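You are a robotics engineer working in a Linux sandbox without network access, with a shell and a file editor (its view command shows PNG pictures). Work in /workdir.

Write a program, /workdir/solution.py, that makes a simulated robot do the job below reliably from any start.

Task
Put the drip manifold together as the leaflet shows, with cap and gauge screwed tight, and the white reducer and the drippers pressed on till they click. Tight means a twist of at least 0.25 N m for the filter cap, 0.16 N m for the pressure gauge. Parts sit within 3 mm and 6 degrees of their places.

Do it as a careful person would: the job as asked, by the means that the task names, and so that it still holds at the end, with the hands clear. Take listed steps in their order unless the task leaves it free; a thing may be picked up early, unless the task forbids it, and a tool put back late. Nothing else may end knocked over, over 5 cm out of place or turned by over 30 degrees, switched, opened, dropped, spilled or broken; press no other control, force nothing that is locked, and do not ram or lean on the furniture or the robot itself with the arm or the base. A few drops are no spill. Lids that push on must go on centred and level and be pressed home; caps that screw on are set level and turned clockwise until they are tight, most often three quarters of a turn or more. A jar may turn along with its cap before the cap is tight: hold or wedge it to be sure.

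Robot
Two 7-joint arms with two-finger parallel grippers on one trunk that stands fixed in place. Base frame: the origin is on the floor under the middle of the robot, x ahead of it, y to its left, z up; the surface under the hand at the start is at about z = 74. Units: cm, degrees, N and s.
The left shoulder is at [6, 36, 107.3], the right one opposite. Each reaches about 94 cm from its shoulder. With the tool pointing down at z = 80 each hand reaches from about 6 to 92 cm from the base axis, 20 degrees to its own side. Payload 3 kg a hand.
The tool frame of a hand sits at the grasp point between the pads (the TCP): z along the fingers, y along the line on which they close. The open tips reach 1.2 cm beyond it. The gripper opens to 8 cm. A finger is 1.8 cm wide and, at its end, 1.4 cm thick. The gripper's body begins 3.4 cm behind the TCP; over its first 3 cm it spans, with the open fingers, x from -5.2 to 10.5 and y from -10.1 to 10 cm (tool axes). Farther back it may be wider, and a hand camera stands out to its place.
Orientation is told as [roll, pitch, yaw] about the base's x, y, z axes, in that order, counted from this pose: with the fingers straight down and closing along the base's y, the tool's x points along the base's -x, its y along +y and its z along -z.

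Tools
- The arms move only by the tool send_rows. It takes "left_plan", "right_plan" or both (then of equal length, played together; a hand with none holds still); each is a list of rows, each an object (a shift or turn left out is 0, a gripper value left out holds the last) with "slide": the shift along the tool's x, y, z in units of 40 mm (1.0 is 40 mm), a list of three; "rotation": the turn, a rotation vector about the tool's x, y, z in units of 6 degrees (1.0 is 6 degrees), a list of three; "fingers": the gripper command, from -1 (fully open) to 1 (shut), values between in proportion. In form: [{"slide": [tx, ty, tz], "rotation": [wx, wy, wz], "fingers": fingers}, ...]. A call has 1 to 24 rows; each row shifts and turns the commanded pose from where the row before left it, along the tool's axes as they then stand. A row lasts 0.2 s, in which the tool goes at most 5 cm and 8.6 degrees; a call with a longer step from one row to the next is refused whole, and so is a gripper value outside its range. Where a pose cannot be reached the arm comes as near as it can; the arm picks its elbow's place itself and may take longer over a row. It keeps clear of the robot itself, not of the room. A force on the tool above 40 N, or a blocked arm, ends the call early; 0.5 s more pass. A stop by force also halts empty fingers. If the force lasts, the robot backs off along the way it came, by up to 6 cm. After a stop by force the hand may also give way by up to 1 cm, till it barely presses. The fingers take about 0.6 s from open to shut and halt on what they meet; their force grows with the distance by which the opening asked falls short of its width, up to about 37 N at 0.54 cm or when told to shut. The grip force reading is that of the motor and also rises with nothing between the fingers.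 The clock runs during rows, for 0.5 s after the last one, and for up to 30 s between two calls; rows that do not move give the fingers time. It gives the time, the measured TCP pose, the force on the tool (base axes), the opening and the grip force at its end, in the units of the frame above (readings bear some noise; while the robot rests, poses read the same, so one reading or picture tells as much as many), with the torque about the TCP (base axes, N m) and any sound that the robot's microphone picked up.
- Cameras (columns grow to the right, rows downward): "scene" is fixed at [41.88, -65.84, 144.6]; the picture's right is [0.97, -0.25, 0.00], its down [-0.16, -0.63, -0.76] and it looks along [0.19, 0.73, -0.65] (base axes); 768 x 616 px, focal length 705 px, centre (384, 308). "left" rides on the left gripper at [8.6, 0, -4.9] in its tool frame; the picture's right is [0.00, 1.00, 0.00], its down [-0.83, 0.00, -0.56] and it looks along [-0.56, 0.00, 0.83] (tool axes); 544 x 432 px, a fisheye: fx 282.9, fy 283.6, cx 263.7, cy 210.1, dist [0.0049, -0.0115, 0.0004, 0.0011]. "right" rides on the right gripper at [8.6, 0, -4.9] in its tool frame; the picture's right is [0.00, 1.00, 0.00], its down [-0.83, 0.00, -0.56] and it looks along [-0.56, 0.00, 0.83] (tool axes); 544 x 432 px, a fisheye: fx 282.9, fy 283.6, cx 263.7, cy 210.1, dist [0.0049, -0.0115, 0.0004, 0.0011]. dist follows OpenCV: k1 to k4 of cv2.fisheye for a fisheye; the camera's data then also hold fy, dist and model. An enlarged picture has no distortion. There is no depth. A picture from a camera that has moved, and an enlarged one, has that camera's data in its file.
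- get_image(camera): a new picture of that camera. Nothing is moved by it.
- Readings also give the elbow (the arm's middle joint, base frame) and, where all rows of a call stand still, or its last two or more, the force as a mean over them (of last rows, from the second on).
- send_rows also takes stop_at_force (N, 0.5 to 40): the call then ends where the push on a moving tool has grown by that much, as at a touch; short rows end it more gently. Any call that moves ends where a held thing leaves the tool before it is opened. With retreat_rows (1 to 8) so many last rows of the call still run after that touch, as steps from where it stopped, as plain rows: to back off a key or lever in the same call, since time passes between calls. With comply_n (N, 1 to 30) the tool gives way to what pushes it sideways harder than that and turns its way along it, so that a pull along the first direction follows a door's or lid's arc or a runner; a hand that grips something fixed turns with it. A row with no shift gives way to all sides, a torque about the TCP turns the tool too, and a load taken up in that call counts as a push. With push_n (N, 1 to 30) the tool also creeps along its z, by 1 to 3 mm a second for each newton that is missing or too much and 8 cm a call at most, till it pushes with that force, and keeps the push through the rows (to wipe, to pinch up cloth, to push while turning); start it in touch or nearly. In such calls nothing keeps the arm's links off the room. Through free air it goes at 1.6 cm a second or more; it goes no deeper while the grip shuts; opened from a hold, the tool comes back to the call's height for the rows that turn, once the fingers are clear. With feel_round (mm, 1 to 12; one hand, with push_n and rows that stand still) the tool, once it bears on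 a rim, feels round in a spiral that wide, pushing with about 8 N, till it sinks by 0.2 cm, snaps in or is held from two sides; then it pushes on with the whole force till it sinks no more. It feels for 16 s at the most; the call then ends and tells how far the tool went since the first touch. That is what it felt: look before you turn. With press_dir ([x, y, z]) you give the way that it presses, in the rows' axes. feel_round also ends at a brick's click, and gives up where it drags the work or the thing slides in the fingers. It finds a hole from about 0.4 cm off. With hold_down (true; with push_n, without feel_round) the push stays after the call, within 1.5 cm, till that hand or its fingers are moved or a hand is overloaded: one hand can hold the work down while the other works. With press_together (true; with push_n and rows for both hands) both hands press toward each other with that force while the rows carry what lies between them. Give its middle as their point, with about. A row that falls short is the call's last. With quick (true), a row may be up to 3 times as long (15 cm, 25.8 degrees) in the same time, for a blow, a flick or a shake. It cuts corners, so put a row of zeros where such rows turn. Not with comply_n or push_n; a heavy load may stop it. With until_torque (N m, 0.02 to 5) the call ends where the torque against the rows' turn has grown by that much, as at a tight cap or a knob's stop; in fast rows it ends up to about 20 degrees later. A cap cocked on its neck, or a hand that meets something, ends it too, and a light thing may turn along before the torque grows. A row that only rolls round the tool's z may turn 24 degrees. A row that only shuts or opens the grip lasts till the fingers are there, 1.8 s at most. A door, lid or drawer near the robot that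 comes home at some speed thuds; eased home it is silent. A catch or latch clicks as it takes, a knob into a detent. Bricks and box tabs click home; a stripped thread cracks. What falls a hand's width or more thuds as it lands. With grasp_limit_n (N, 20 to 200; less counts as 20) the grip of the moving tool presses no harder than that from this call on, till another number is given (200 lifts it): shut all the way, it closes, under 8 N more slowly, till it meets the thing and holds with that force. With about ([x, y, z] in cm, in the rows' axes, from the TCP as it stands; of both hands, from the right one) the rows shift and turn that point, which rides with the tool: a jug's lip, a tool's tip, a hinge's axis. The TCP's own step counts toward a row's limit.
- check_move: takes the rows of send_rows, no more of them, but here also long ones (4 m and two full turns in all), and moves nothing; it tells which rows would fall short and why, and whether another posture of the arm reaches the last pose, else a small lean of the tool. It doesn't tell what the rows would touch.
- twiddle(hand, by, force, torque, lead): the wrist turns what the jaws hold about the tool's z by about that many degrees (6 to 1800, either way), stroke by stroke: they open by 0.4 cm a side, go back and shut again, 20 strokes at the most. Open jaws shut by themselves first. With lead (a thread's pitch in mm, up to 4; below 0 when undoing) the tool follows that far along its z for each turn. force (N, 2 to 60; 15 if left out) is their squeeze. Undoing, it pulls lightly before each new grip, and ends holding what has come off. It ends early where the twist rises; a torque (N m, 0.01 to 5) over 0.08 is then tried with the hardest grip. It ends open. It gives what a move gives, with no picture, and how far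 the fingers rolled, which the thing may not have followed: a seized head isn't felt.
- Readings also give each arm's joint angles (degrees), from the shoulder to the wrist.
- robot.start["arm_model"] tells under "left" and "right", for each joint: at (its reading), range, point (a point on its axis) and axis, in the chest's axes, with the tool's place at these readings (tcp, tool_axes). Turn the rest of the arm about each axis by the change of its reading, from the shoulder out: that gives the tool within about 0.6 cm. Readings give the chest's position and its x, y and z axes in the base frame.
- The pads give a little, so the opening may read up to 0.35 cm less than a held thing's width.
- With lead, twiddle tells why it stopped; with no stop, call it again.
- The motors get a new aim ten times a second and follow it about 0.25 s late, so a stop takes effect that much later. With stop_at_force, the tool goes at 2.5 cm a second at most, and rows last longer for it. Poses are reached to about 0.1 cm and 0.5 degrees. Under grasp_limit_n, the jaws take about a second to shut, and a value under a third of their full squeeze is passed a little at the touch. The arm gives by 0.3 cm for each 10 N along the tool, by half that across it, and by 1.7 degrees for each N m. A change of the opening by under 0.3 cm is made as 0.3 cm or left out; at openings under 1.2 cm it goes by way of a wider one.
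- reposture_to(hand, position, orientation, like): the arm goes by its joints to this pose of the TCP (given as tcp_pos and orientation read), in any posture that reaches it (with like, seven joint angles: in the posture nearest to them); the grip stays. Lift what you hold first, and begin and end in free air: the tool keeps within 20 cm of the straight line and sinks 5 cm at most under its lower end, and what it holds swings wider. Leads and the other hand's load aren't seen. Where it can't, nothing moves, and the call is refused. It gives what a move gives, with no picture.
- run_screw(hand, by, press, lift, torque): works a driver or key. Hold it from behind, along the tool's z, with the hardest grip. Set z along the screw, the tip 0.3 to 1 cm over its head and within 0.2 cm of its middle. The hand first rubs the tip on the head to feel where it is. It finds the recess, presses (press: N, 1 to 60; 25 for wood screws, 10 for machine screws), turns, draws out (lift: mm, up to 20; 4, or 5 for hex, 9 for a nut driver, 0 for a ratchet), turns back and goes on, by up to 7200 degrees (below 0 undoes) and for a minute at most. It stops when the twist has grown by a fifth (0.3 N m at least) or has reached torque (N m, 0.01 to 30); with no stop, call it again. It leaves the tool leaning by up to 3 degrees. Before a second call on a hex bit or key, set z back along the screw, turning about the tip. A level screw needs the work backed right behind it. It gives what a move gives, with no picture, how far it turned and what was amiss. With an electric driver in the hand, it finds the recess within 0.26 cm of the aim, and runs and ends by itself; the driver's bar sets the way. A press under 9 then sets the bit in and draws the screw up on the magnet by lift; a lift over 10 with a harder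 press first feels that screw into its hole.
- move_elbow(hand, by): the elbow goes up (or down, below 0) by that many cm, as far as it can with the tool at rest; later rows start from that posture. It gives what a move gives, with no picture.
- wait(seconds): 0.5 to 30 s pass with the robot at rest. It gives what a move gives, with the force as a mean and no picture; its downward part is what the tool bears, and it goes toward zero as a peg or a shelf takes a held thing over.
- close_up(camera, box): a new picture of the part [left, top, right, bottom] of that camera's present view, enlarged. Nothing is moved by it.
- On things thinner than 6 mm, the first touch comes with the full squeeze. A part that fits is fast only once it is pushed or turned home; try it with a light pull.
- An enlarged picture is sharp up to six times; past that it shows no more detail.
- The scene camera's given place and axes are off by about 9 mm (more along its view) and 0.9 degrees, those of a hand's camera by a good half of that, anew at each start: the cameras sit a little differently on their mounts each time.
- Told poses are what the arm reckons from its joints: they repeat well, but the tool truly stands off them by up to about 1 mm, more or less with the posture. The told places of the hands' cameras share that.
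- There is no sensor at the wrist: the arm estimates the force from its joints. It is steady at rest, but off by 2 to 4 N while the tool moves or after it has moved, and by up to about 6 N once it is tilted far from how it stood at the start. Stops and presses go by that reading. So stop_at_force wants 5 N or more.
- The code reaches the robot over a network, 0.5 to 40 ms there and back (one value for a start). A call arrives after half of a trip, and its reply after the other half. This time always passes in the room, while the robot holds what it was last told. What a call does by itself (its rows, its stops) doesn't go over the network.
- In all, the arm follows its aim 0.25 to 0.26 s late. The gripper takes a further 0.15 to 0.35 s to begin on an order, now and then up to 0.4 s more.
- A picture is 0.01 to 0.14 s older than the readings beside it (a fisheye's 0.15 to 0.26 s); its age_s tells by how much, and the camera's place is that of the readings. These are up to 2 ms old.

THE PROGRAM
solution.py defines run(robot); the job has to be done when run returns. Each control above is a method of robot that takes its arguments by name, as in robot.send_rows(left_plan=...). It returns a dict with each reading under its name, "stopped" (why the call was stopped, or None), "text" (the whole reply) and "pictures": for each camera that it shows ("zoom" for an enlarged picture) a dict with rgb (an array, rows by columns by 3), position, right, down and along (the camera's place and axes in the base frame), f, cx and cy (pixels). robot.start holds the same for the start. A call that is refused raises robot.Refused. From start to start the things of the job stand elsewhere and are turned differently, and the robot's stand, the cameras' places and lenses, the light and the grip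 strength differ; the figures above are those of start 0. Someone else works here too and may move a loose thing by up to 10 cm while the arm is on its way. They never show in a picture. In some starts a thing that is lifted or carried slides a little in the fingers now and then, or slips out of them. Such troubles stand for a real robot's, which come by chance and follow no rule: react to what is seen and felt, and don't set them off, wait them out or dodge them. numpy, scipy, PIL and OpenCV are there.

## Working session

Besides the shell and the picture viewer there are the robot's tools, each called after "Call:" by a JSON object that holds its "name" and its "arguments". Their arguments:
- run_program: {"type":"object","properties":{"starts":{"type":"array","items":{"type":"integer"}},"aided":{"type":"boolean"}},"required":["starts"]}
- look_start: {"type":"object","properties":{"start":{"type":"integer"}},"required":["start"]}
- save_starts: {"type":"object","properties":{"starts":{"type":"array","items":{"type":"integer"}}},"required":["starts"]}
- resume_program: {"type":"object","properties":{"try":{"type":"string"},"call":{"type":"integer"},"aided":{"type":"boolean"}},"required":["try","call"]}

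Start 0 reads:
time: 0.0
left_tcp_pos: [58.09, 25.75, 107.32]
left_orientation: [-0.3, 0.1, 0.2]
left_force: [0.0, 0.0, 0.0]
left_moment: [0.0, 0.0, 0.0]
left_grip_width: 8.0
left_gripper_force: 0.1
left_joint angles: [3.9, -2.9, 7.1, 121.6, 0.7, 61.3, 10.8]
left_elbow: [12.51, 34.5, 139.3]
right_tcp_pos: [48.51, -19.31, 106.97]
right_orientation: [0.0, 0.0, 0.0]
right_force: [0.0, 0.0, 0.0]
right_moment: [0.0, 0.0, 0.0]
right_grip_width: 8.0
right_gripper_force: 0.0
right_joint angles: [11.4, -15.6, 9.5, 135.7, 3.0, 59.8, 19.1]
right_elbow: [5.12, -34.82, 139.9]
chest position: [-0.0, -0.02, 107.31]
chest axes: [[1.0, 0.0, 0.0], [0.0, 1.0, 0.0], [0.0, 0.0, 1.0]]
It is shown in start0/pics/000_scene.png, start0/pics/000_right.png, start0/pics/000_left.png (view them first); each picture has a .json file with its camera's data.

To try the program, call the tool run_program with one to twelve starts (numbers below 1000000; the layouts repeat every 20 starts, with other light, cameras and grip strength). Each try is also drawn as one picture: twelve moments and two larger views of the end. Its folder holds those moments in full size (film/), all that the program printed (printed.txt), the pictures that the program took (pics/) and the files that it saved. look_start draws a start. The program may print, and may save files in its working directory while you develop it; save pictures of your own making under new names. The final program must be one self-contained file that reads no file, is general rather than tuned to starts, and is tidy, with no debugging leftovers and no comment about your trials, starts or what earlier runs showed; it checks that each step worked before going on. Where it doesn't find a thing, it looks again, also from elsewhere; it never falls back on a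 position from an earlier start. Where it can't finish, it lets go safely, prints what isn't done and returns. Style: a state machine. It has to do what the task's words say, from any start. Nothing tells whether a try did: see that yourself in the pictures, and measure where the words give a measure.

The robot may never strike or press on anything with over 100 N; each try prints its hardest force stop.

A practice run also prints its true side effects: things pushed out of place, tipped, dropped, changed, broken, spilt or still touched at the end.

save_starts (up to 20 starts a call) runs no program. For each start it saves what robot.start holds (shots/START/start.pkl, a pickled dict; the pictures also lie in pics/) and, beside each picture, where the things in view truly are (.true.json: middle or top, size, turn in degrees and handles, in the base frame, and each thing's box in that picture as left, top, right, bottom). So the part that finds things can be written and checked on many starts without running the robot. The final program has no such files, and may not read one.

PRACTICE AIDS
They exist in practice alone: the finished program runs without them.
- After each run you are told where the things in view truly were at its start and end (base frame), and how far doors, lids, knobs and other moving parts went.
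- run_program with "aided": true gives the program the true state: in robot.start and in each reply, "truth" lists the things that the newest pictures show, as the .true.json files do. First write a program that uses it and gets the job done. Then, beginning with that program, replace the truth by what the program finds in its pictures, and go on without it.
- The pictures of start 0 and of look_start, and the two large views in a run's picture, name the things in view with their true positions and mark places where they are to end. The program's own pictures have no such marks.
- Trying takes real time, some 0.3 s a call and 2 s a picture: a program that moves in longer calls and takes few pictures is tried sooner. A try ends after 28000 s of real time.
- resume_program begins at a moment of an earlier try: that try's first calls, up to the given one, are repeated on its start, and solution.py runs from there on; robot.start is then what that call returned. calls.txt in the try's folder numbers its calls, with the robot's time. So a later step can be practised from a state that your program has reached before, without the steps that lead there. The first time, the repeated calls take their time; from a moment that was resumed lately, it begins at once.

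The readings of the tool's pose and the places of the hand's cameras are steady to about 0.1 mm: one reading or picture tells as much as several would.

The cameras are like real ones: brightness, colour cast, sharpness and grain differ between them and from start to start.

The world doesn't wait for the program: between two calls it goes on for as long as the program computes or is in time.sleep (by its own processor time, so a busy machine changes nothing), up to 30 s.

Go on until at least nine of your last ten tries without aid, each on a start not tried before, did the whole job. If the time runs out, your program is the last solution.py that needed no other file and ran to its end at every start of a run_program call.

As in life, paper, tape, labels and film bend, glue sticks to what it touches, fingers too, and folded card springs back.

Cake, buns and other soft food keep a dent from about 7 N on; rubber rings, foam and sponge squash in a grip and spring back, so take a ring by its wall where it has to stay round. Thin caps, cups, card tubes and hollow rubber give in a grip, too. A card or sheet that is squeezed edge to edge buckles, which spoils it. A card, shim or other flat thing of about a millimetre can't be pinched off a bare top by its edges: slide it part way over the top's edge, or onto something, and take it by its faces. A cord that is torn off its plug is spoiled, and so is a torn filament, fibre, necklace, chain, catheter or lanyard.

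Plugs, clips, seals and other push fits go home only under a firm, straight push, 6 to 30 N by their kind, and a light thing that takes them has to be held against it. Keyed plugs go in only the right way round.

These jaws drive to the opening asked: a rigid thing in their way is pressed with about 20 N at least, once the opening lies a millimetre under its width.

```bash
cd /workdir; ls -laR . | head -50; cat start0/pics/*.json; nproc; free -g; python3 -V; pip list 2>/dev/null
```

```text
.:
total 16
drwxr-xr-x  4 agent agent 4096 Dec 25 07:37 .
drwxr-xr-x 22 root  root  4096 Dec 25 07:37 ..
drwxr-xr-x  2 agent agent 4096 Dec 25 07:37 pics
drwxr-xr-x  3 agent agent 4096 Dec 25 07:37 start0

./pics:
total 8
drwxr-xr-x 2 agent agent 4096 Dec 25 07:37 .
drwxr-xr-x 4 agent agent 4096 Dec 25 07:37 ..

./start0:
total 12
drwxr-xr-x 3 agent agent 4096 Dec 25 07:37 .
drwxr-xr-x 4 agent agent 4096 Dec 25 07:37 ..
drwxr-xr-x 2 agent agent 4096 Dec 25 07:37 pics

./start0/pics:
total 1508
drwxr-xr-x 2 agent agent   4096 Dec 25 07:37 .
drwxr-xr-x 3 agent agent   4096 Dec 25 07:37 ..
-rw-r--r-- 1 agent agent    269 Jan  1  1970 000_left.json
-rw-r--r-- 1 agent agent 337073 Jan  1  1970 000_left.png
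-rw-r--r-- 1 agent agent    270 Jan  1  1970 000_right.json
-rw-r--r-- 1 agent agent 369106 Jan  1  1970 000_right.png
-rw-r--r-- 1 agent agent    196 Jan  1  1970 000_scene.json
-rw-r--r-- 1 agent agent 808344 Jan  1  1970 000_scene.png
{"position": [49.51, 25.76, 112.2], "right": [-0.003, 1.0, -0.0071], "down": [0.8288, 0.0065, 0.5595], "along": [0.5596, -0.0041, -0.8288], "f": 282.9, "cx": 263.7, "cy": 210.1, "fy": 283.6, "dist": [0.0049, -0.0115, 0.0004, 0.0011], "model": "fisheye", "age_s": 0.181}{"position": [39.89, -19.22, 111.9], "right": [0.0004, 1.0, -0.0016], "down": [0.8281, 0.0006, 0.5605], "along": [0.5605, -0.0016, -0.8281], "f": 282.9, "cx": 263.7, "cy": 210.1, "fy": 283.6, "dist": [0.0049, -0.0115, 0.0004, 0.0011], "model": "fisheye", "age_s": 0.213}{"position": [41.88, -65.84, 144.6], "right": [0.9676, -0.2526, 0.0], "down": [-0.1646, -0.6305, -0.7585], "along": [0.1916, 0.7339, -0.6516], "f": 705.2, "cx": 384.0, "cy": 308.0, "age_s": 0.056}2
               total        used        free      shared  buff/cache   available
Mem:               3           0           3           0           0           3
Swap:              0           0           0
Python 3.13.15
```

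View /workdir/start0/pics/000_scene.png

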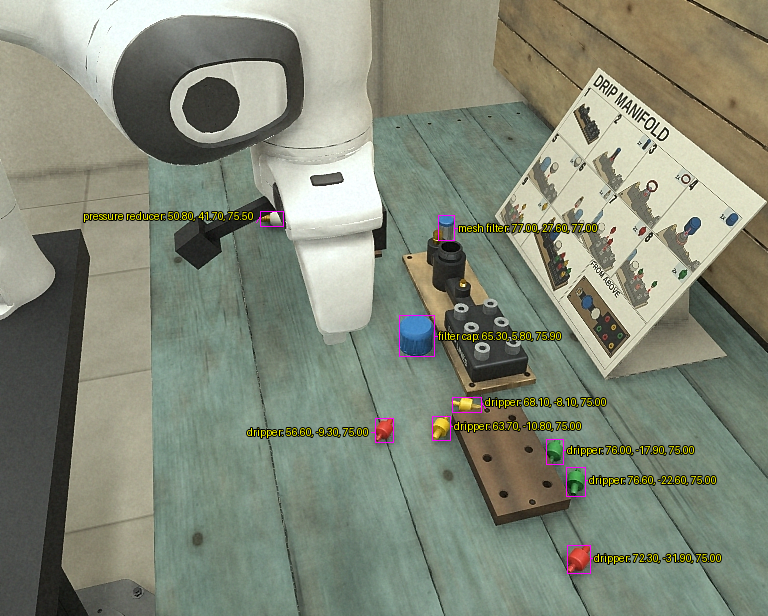

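View /workdir/start0/pics/000_right.png

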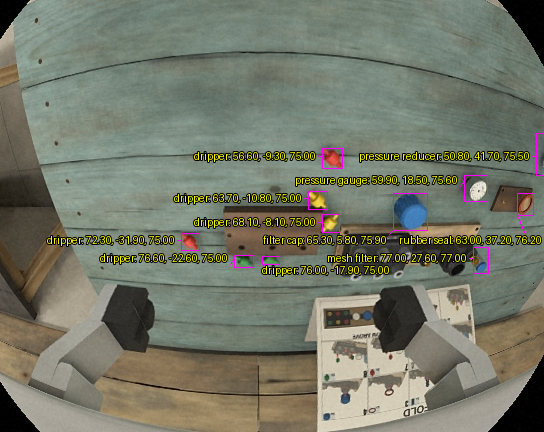

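View /workdir/start0/pics/000_left.png

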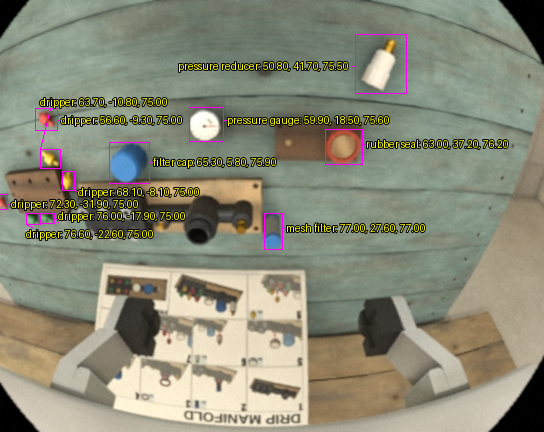

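Call:
{"name": "save_starts", "arguments": {"starts": [0,1,2,3,4,5,6,7,8,9,10,11,12,13,14,15,16,17,18,19]}}

```text
shots/0: start.pkl, pics/000_scene.true.json, pics/000_right.true.json, pics/000_left.true.json
shots/1: start.pkl, pics/000_scene.true.json, pics/000_right.true.json, pics/000_left.true.json
shots/2: start.pkl, pics/000_scene.true.json, pics/000_right.true.json, pics/000_left.true.json
shots/3: start.pkl, pics/000_scene.true.json, pics/000_right.true.json, pics/000_left.true.json
shots/4: start.pkl, pics/000_scene.true.json, pics/000_right.true.json, pics/000_left.true.json
shots/5: start.pkl, pics/000_scene.true.json, pics/000_right.true.json, pics/000_left.true.json
shots/6: start.pkl, pics/000_scene.true.json, pics/000_right.true.json, pics/000_left.true.json
shots/7: start.pkl, pics/000_scene.true.json, pics/000_right.true.json, pics/000_left.true.json
shots/8: start.pkl, pics/000_scene.true.json, pics/000_right.true.json, pics/000_left.true.json
shots/9: start.pkl, pics/000_scene.true.json, pics/000_right.true.json, pics/000_left.true.json
shots/10: start.pkl, pics/000_scene.true.json, pics/000_right.true.json, pics/000_left.true.json
shots/11: start.pkl, pics/000_scene.true.json, pics/000_right.true.json, pics/000_left.true.json
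shots/12: start.pkl, pics/000_scene.true.json, pics/000_right.true.json, pics/000_left.true.json
shots/13: start.pkl, pics/000_scene.true.json, pics/000_right.true.json, pics/000_left.true.json
shots/14: start.pkl, pics/000_scene.true.json, pics/000_right.true.json, pics/000_left.true.json
shots/15: start.pkl, pics/000_scene.true.json, pics/000_right.true.json, pics/000_left.true.json
shots/16: start.pkl, pics/000_scene.true.json, pics/000_right.true.json, pics/000_left.true.json
shots/17: start.pkl, pics/000_scene.true.json, pics/000_right.true.json, pics/000_left.true.json
shots/18: start.pkl, pics/000_scene.true.json, pics/000_right.true.json, pics/000_left.true.json
shots/19: start.pkl, pics/000_scene.true.json, pics/000_right.true.json, pics/000_left.true.json
```

```bash
cd /workdir; ls -R shots | head -40; python3 -c "
import numpy, scipy, cv2, PIL
print(numpy.__version__, scipy.__version__, cv2.__version__, PIL.__version__)
"; python3 -c "import matplotlib" ; python3 -c "import torch"; python3 -c "import sklearn"; which gcc g++
```

```text
shots:
0
1
10
11
12
13
14
15
16
17
18
19
2
3
4
5
6
7
8
9

shots/0:
pics
start.pkl

shots/0/pics:
000_left.json
000_left.png
000_left.true.json
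000_right.json
000_right.png
000_right.true.json
000_scene.json
000_scene.png
000_scene.true.json

shots/1:
pics
start.pkl
2.3.5 1.16.1 4.12.0 12.3.0Traceback (most recent call last):
  File "<string>", line 1, in <module>
    import matplotlib
ModuleNotFoundError: No module named 'matplotlib'
Traceback (most recent call last):
  File "<string>", line 1, in <module>
    import torch
ModuleNotFoundError: No module named 'torch'
Traceback (most recent call last):
  File "<string>", line 1, in <module>
    import sklearn
ModuleNotFoundError: No module named 'sklearn'
which: no gcc in (/usr/local/sbin:/usr/local/bin:/usr/sbin:/usr/bin:/sbin:/bin)
which: no g++ in (/usr/local/sbin:/usr/local/bin:/usr/sbin:/usr/bin:/sbin:/bin)
```

```bash
cd /workdir; cat shots/0/pics/000_scene.true.json; echo; cat shots/0/pics/000_left.true.json; echo; python3 -c "
import pickle
s=pickle.load(open('shots/0/start.pkl','rb'))
for k,v in s.items():
    if k=='pictures':
        for c,p in v.items():
            print(c,{a:(b if a!='rgb' else b.shape) for a,b in p.items()})
    else: print(k,':',v)
"
```

```text
{"time_s": 0.0, "things": [{"name": "mesh filter", "centre": [77.0, 27.6, 77.0], "size": [2.7, 2.7, 6.0], "yaw": -164.0, "tilt": 0, "foot_top_z": [74.0, 80.0], "box": [438, 215, 454, 240]}, {"name": "rubber seal", "centre": [63.0, 37.2, 76.2], "size": [5.0, 5.0, 0.5], "yaw": -90.0, "tilt": 0, "foot_top_z": [76.0, 76.5]}, {"name": "filter cap", "centre": [65.3, 5.8, 75.9], "size": [5.0, 5.0, 3.9], "yaw": -45.0, "tilt": 0, "foot_top_z": [74.0, 77.9], "box": [399, 315, 434, 356]}, {"name": "pressure gauge", "centre": [59.9, 18.5, 75.6], "size": [4.2, 4.2, 3.2], "yaw": -138.0, "tilt": 0, "foot_top_z": [74.0, 77.2]}, {"name": "pressure reducer", "centre": [50.8, 41.7, 75.5], "size": [3.2, 3.0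, 7.0], "yaw": -111.0, "tilt": 92, "foot_top_z": [73.8, 77.1], "box": [260, 211, 283, 226]}, {"name": "dripper", "centre": [72.3, -31.9, 75.0], "size": [2.0, 2.0, 3.9], "yaw": -36.0, "tilt": 90, "foot_top_z": [74.0, 76.0], "box": [567, 545, 590, 573]}, {"name": "dripper", "centre": [56.6, -9.3, 75.0], "size": [2.0, 2.0, 3.9], "yaw": 48.0, "tilt": 90, "foot_top_z": [74.0, 76.0], "box": [375, 418, 393, 442]}, {"name": "dripper", "centre": [76.0, -17.9, 75.0], "size": [2.0, 2.0, 3.9], "yaw": 51.0, "tilt": 90, "foot_top_z": [74.0, 76.0], "box": [546, 439, 563, 464]}, {"name": "dripper", "centre": [76.6, -22.6, 75.0], "size": [2.0, 2.0, 3.9], "yaw": -125.0, "tilt": 90, "foot_top_z": [74.0, 76.0], "box": [566, 467, 585, 496]}, {"name": "dripper", "centre": [68.1, -8.1, 75.0], "size": [2.0, 2.0, 3.9], "yaw": -122.0, "tilt": 90, "foot_top_z": [73.6, 76.4], "box": [452, 397, 481, 412]}, {"name": "dripper", "centre": [63.7, -10.8, 75.0], "size": [2.0, 2.0, 3.9], "yaw": -42.0, "tilt": 90, "foot_top_z": [73.9, 76.1], "box": [432, 416, 450, 440]}]}
{"time_s": 0.0, "things": [{"name": "mesh filter", "centre": [77.0, 27.6, 77.0], "size": [2.7, 2.7, 6.0], "yaw": -164.0, "tilt": 0, "foot_top_z": [74.0, 80.0], "box": [264, 213, 282, 249]}, {"name": "rubber seal", "centre": [63.0, 37.2, 76.2], "size": [5.0, 5.0, 0.5], "yaw": -90.0, "tilt": 0, "foot_top_z": [76.0, 76.5], "box": [325, 129, 362, 164]}, {"name": "filter cap", "centre": [65.3, 5.8, 75.9], "size": [5.0, 5.0, 3.9], "yaw": -45.0, "tilt": 0, "foot_top_z": [74.0, 77.9], "box": [109, 142, 149, 183]}, {"name": "pressure gauge", "centre": [59.9, 18.5, 75.6], "size": [4.2, 4.2, 3.2], "yaw": -138.0, "tilt": 0, "foot_top_z": [74.0, 77.2], "box": [189, 107, 223, 141]}, {"name": "pressure reducer", "centre": [50.8, 41.7, 75.5], "size": [3.2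, 3.0, 7.0], "yaw": -111.0, "tilt": 92, "foot_top_z": [73.8, 77.1], "box": [355, 34, 406, 93]}, {"name": "dripper", "centre": [72.3, -31.9, 75.0], "size": [2.0, 2.0, 3.9], "yaw": -36.0, "tilt": 90, "foot_top_z": [74.0, 76.0], "box": [-4, 194, 7, 209]}, {"name": "dripper", "centre": [56.6, -9.3, 75.0], "size": [2.0, 2.0, 3.9], "yaw": 48.0, "tilt": 90, "foot_top_z": [74.0, 76.0], "box": [35, 108, 57, 130]}, {"name": "dripper", "centre": [76.0, -17.9, 75.0], "size": [2.0, 2.0, 3.9], "yaw": 51.0, "tilt": 90, "foot_top_z": [74.0, 76.0], "box": [39, 213, 54, 223]}, {"name": "dripper", "centre": [76.6, -22.6, 75.0], "size": [2.0, 2.0, 3.9], "yaw": -125.0, "tilt": 90, "foot_top_z": [74.0, 76.0], "box": [26, 213, 40, 224]}, {"name": "dripper", "centre": [68.1, -8.1, 75.0], "size": [2.0, 2.0, 3.9], "yaw": -122.0, "tilt": 90, "foot_top_z": [73.6, 76.4], "box": [62, 171, 74, 190]}, {"name": "dripper", "centre": [63.7, -10.8, 75.0], "size": [2.0, 2.0, 3.9], "yaw": -42.0, "tilt": 90, "foot_top_z": [73.9, 76.1], "box": [40, 149, 60, 168]}]}
stopped : None
text : time: 0.0
left_tcp_pos: [58.09, 25.75, 107.32]
left_orientation: [-0.3, 0.1, 0.2]
left_force: [0.0, 0.0, 0.0]
left_moment: [0.0, 0.0, 0.0]
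left_grip_width: 8.0
left_gripper_force: 0.1
left_joint angles: [3.9, -2.9, 7.1, 121.6, 0.7, 61.3, 10.8]
left_elbow: [12.51, 34.5, 139.3]
right_tcp_pos: [48.51, -19.31, 106.97]
right_orientation: [0.0, 0.0, 0.0]
right_force: [0.0, 0.0, 0.0]
right_moment: [0.0, 0.0, 0.0]
right_grip_width: 8.0
right_gripper_force: 0.0
right_joint angles: [11.4, -15.6, 9.5, 135.7, 3.0, 59.8, 19.1]
right_elbow: [5.12, -34.82, 139.9]
chest position: [-0.0, -0.02, 107.31]
chest axes: [[1.0, 0.0, 0.0], [0.0, 1.0, 0.0], [0.0, 0.0, 1.0]]
time : 0.0
left_tcp_pos : [58.09, 25.75, 107.32]
left_orientation : [-0.3, 0.1, 0.2]
left_force : [0.0, 0.0, 0.0]
left_moment : [0.0, 0.0, 0.0]
left_grip_width : 8.0
left_gripper_force : 0.1
left_joint angles : [3.9, -2.9, 7.1, 121.6, 0.7, 61.3, 10.8]
left_elbow : [12.51, 34.5, 139.3]
right_tcp_pos : [48.51, -19.31, 106.97]
right_orientation : [0.0, 0.0, 0.0]
right_force : [0.0, 0.0, 0.0]
right_moment : [0.0, 0.0, 0.0]
right_grip_width : 8.0
right_gripper_force : 0.0
right_joint angles : [11.4, -15.6, 9.5, 135.7, 3.0, 59.8, 19.1]
right_elbow : [5.12, -34.82, 139.9]
chest position : [-0.0, -0.02, 107.31]
chest axes : [[1.0, 0.0, 0.0], [0.0, 1.0, 0.0], [0.0, 0.0, 1.0]]
scene {'position': array([ 41.88, -65.84, 144.6 ]), 'right': array([ 0.9676, -0.2526,  0.    ]), 'down': array([-0.1646, -0.6305, -0.7585]), 'along': array([ 0.1916,  0.7339, -0.6516]), 'f': 705.2, 'cx': 384.0, 'cy': 308.0, 'age_s': 0.056, 'rgb': (616, 768, 3)}
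right {'position': array([ 39.89, -19.22, 111.9 ]), 'right': array([ 4.0e-04,  1.0e+00, -1.6e-03]), 'down': array([8.281e-01, 6.000e-04, 5.605e-01]), 'along': array([ 0.5605, -0.0016, -0.8281]), 'f': 282.9, 'cx': 263.7, 'cy': 210.1, 'fy': 283.6, 'dist': array([ 0.0049, -0.0115,  0.0004,  0.0011]), 'model': 'fisheye', 'age_s': 0.213, 'rgb': (432, 544, 3)}
left {'position': array([ 49.51,  25.76, 112.2 ]), 'right': array([-0.003 ,  1.    , -0.0071]), 'down': array([0.8288, 0.0065, 0.5595]), 'along': array([ 0.5596, -0.0041, -0.8288]), 'f': 282.9, 'cx': 263.7, 'cy': 210.1, 'fy': 283.6, 'dist': array([ 0.0049, -0.0115,  0.0004,  0.0011]), 'model': 'fisheye', 'age_s': 0.181, 'rgb': (432, 544, 3)}
arm_model : {'left': {'at': [3.86, -2.86, 7.09, 121.6, 0.75, 61.29, 10.8], 'range': [[-164.0, 164.0], [-99.0, 99.0], [-164.0, 164.0], [6.0, 174.0], [-164.0, 164.0], [-33.0, 179.0], [-209.0, 119.0]], 'point': [[6.0, 36.0, 0.0], [6.0, 36.0, 0.0], [4.43, 36.11, 31.56], [12.52, 34.54, 31.97], [49.48, 27.46, 20.72], [49.48, 27.46, 20.72], [58.11, 25.79, 10.01]], 'axis': [[0.0, 0.0, -1.0], [0.0674, 0.9977, 0.0], [0.0497, -0.0034, -0.9988], [0.1899, 0.9818, 0.0062], [-0.8612, 0.1636, 0.4812], [0.1838, 0.983, -0.0053], [0.0019, 0.005, 1.0]], 'slides': [False, False, False, False, False, False, False], 'tcp': [58.09, 25.74, 0.01], 'tool_axes': [[-1.0, -0.0037, 0.0019], [-0.0037, 1.0, -0.005], [-0.0019, -0.005, -1.0]]}, 'right': {'at': [11.37, -15.62, 9.54, 135.73, 3.0, 59.75, 19.07], 'range': [[-164.0, 164.0], [-99.0, 99.0], [-164.0, 164.0], [6.0, 174.0], [-164.0, 164.0], [-33.0, 179.0], [-209.0, 119.0]], 'point': [[6.0, -36.0, 0.0], [6.0, -36.0, 0.0], [-2.34, -37.68, 30.43], [5.07, -34.79, 32.62], [40.2, -22.19, 20.37], [40.2, -22.19, 20.37], [48.5, -19.32, 9.67]], 'axis': [[0.0, 0.0, 1.0],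 [-0.1972, 0.9804, 0.0], [-0.264, -0.0531, 0.9631], [-0.351, 0.9353, -0.0446], [0.8161, 0.2822, -0.5043], [-0.3265, 0.9452, 0.0005], [-0.0008, 0.0003, -1.0]], 'slides': [False, False, False, False, False, False, False], 'tcp': [48.5, -19.31, -0.33], 'tool_axes': [[-1.0, 0.0002, 0.0008], [0.0002, 1.0, 0.0003], [-0.0008, 0.0003, -1.0]]}}
```

```bash
cd /workdir; mkdir -p v; python3 -c "
from PIL import Image
for g in range(5):
    im=Image.new('RGB',(768*2,616*2))
    for i in range(4):
        im.paste(Image.open(f'shots/{g*4+i}/pics/000_scene.png'),((i%2)*768,(i//2)*616))
    im.save(f'v/scenes{g}.png')
"
```

```text
(no output)
```

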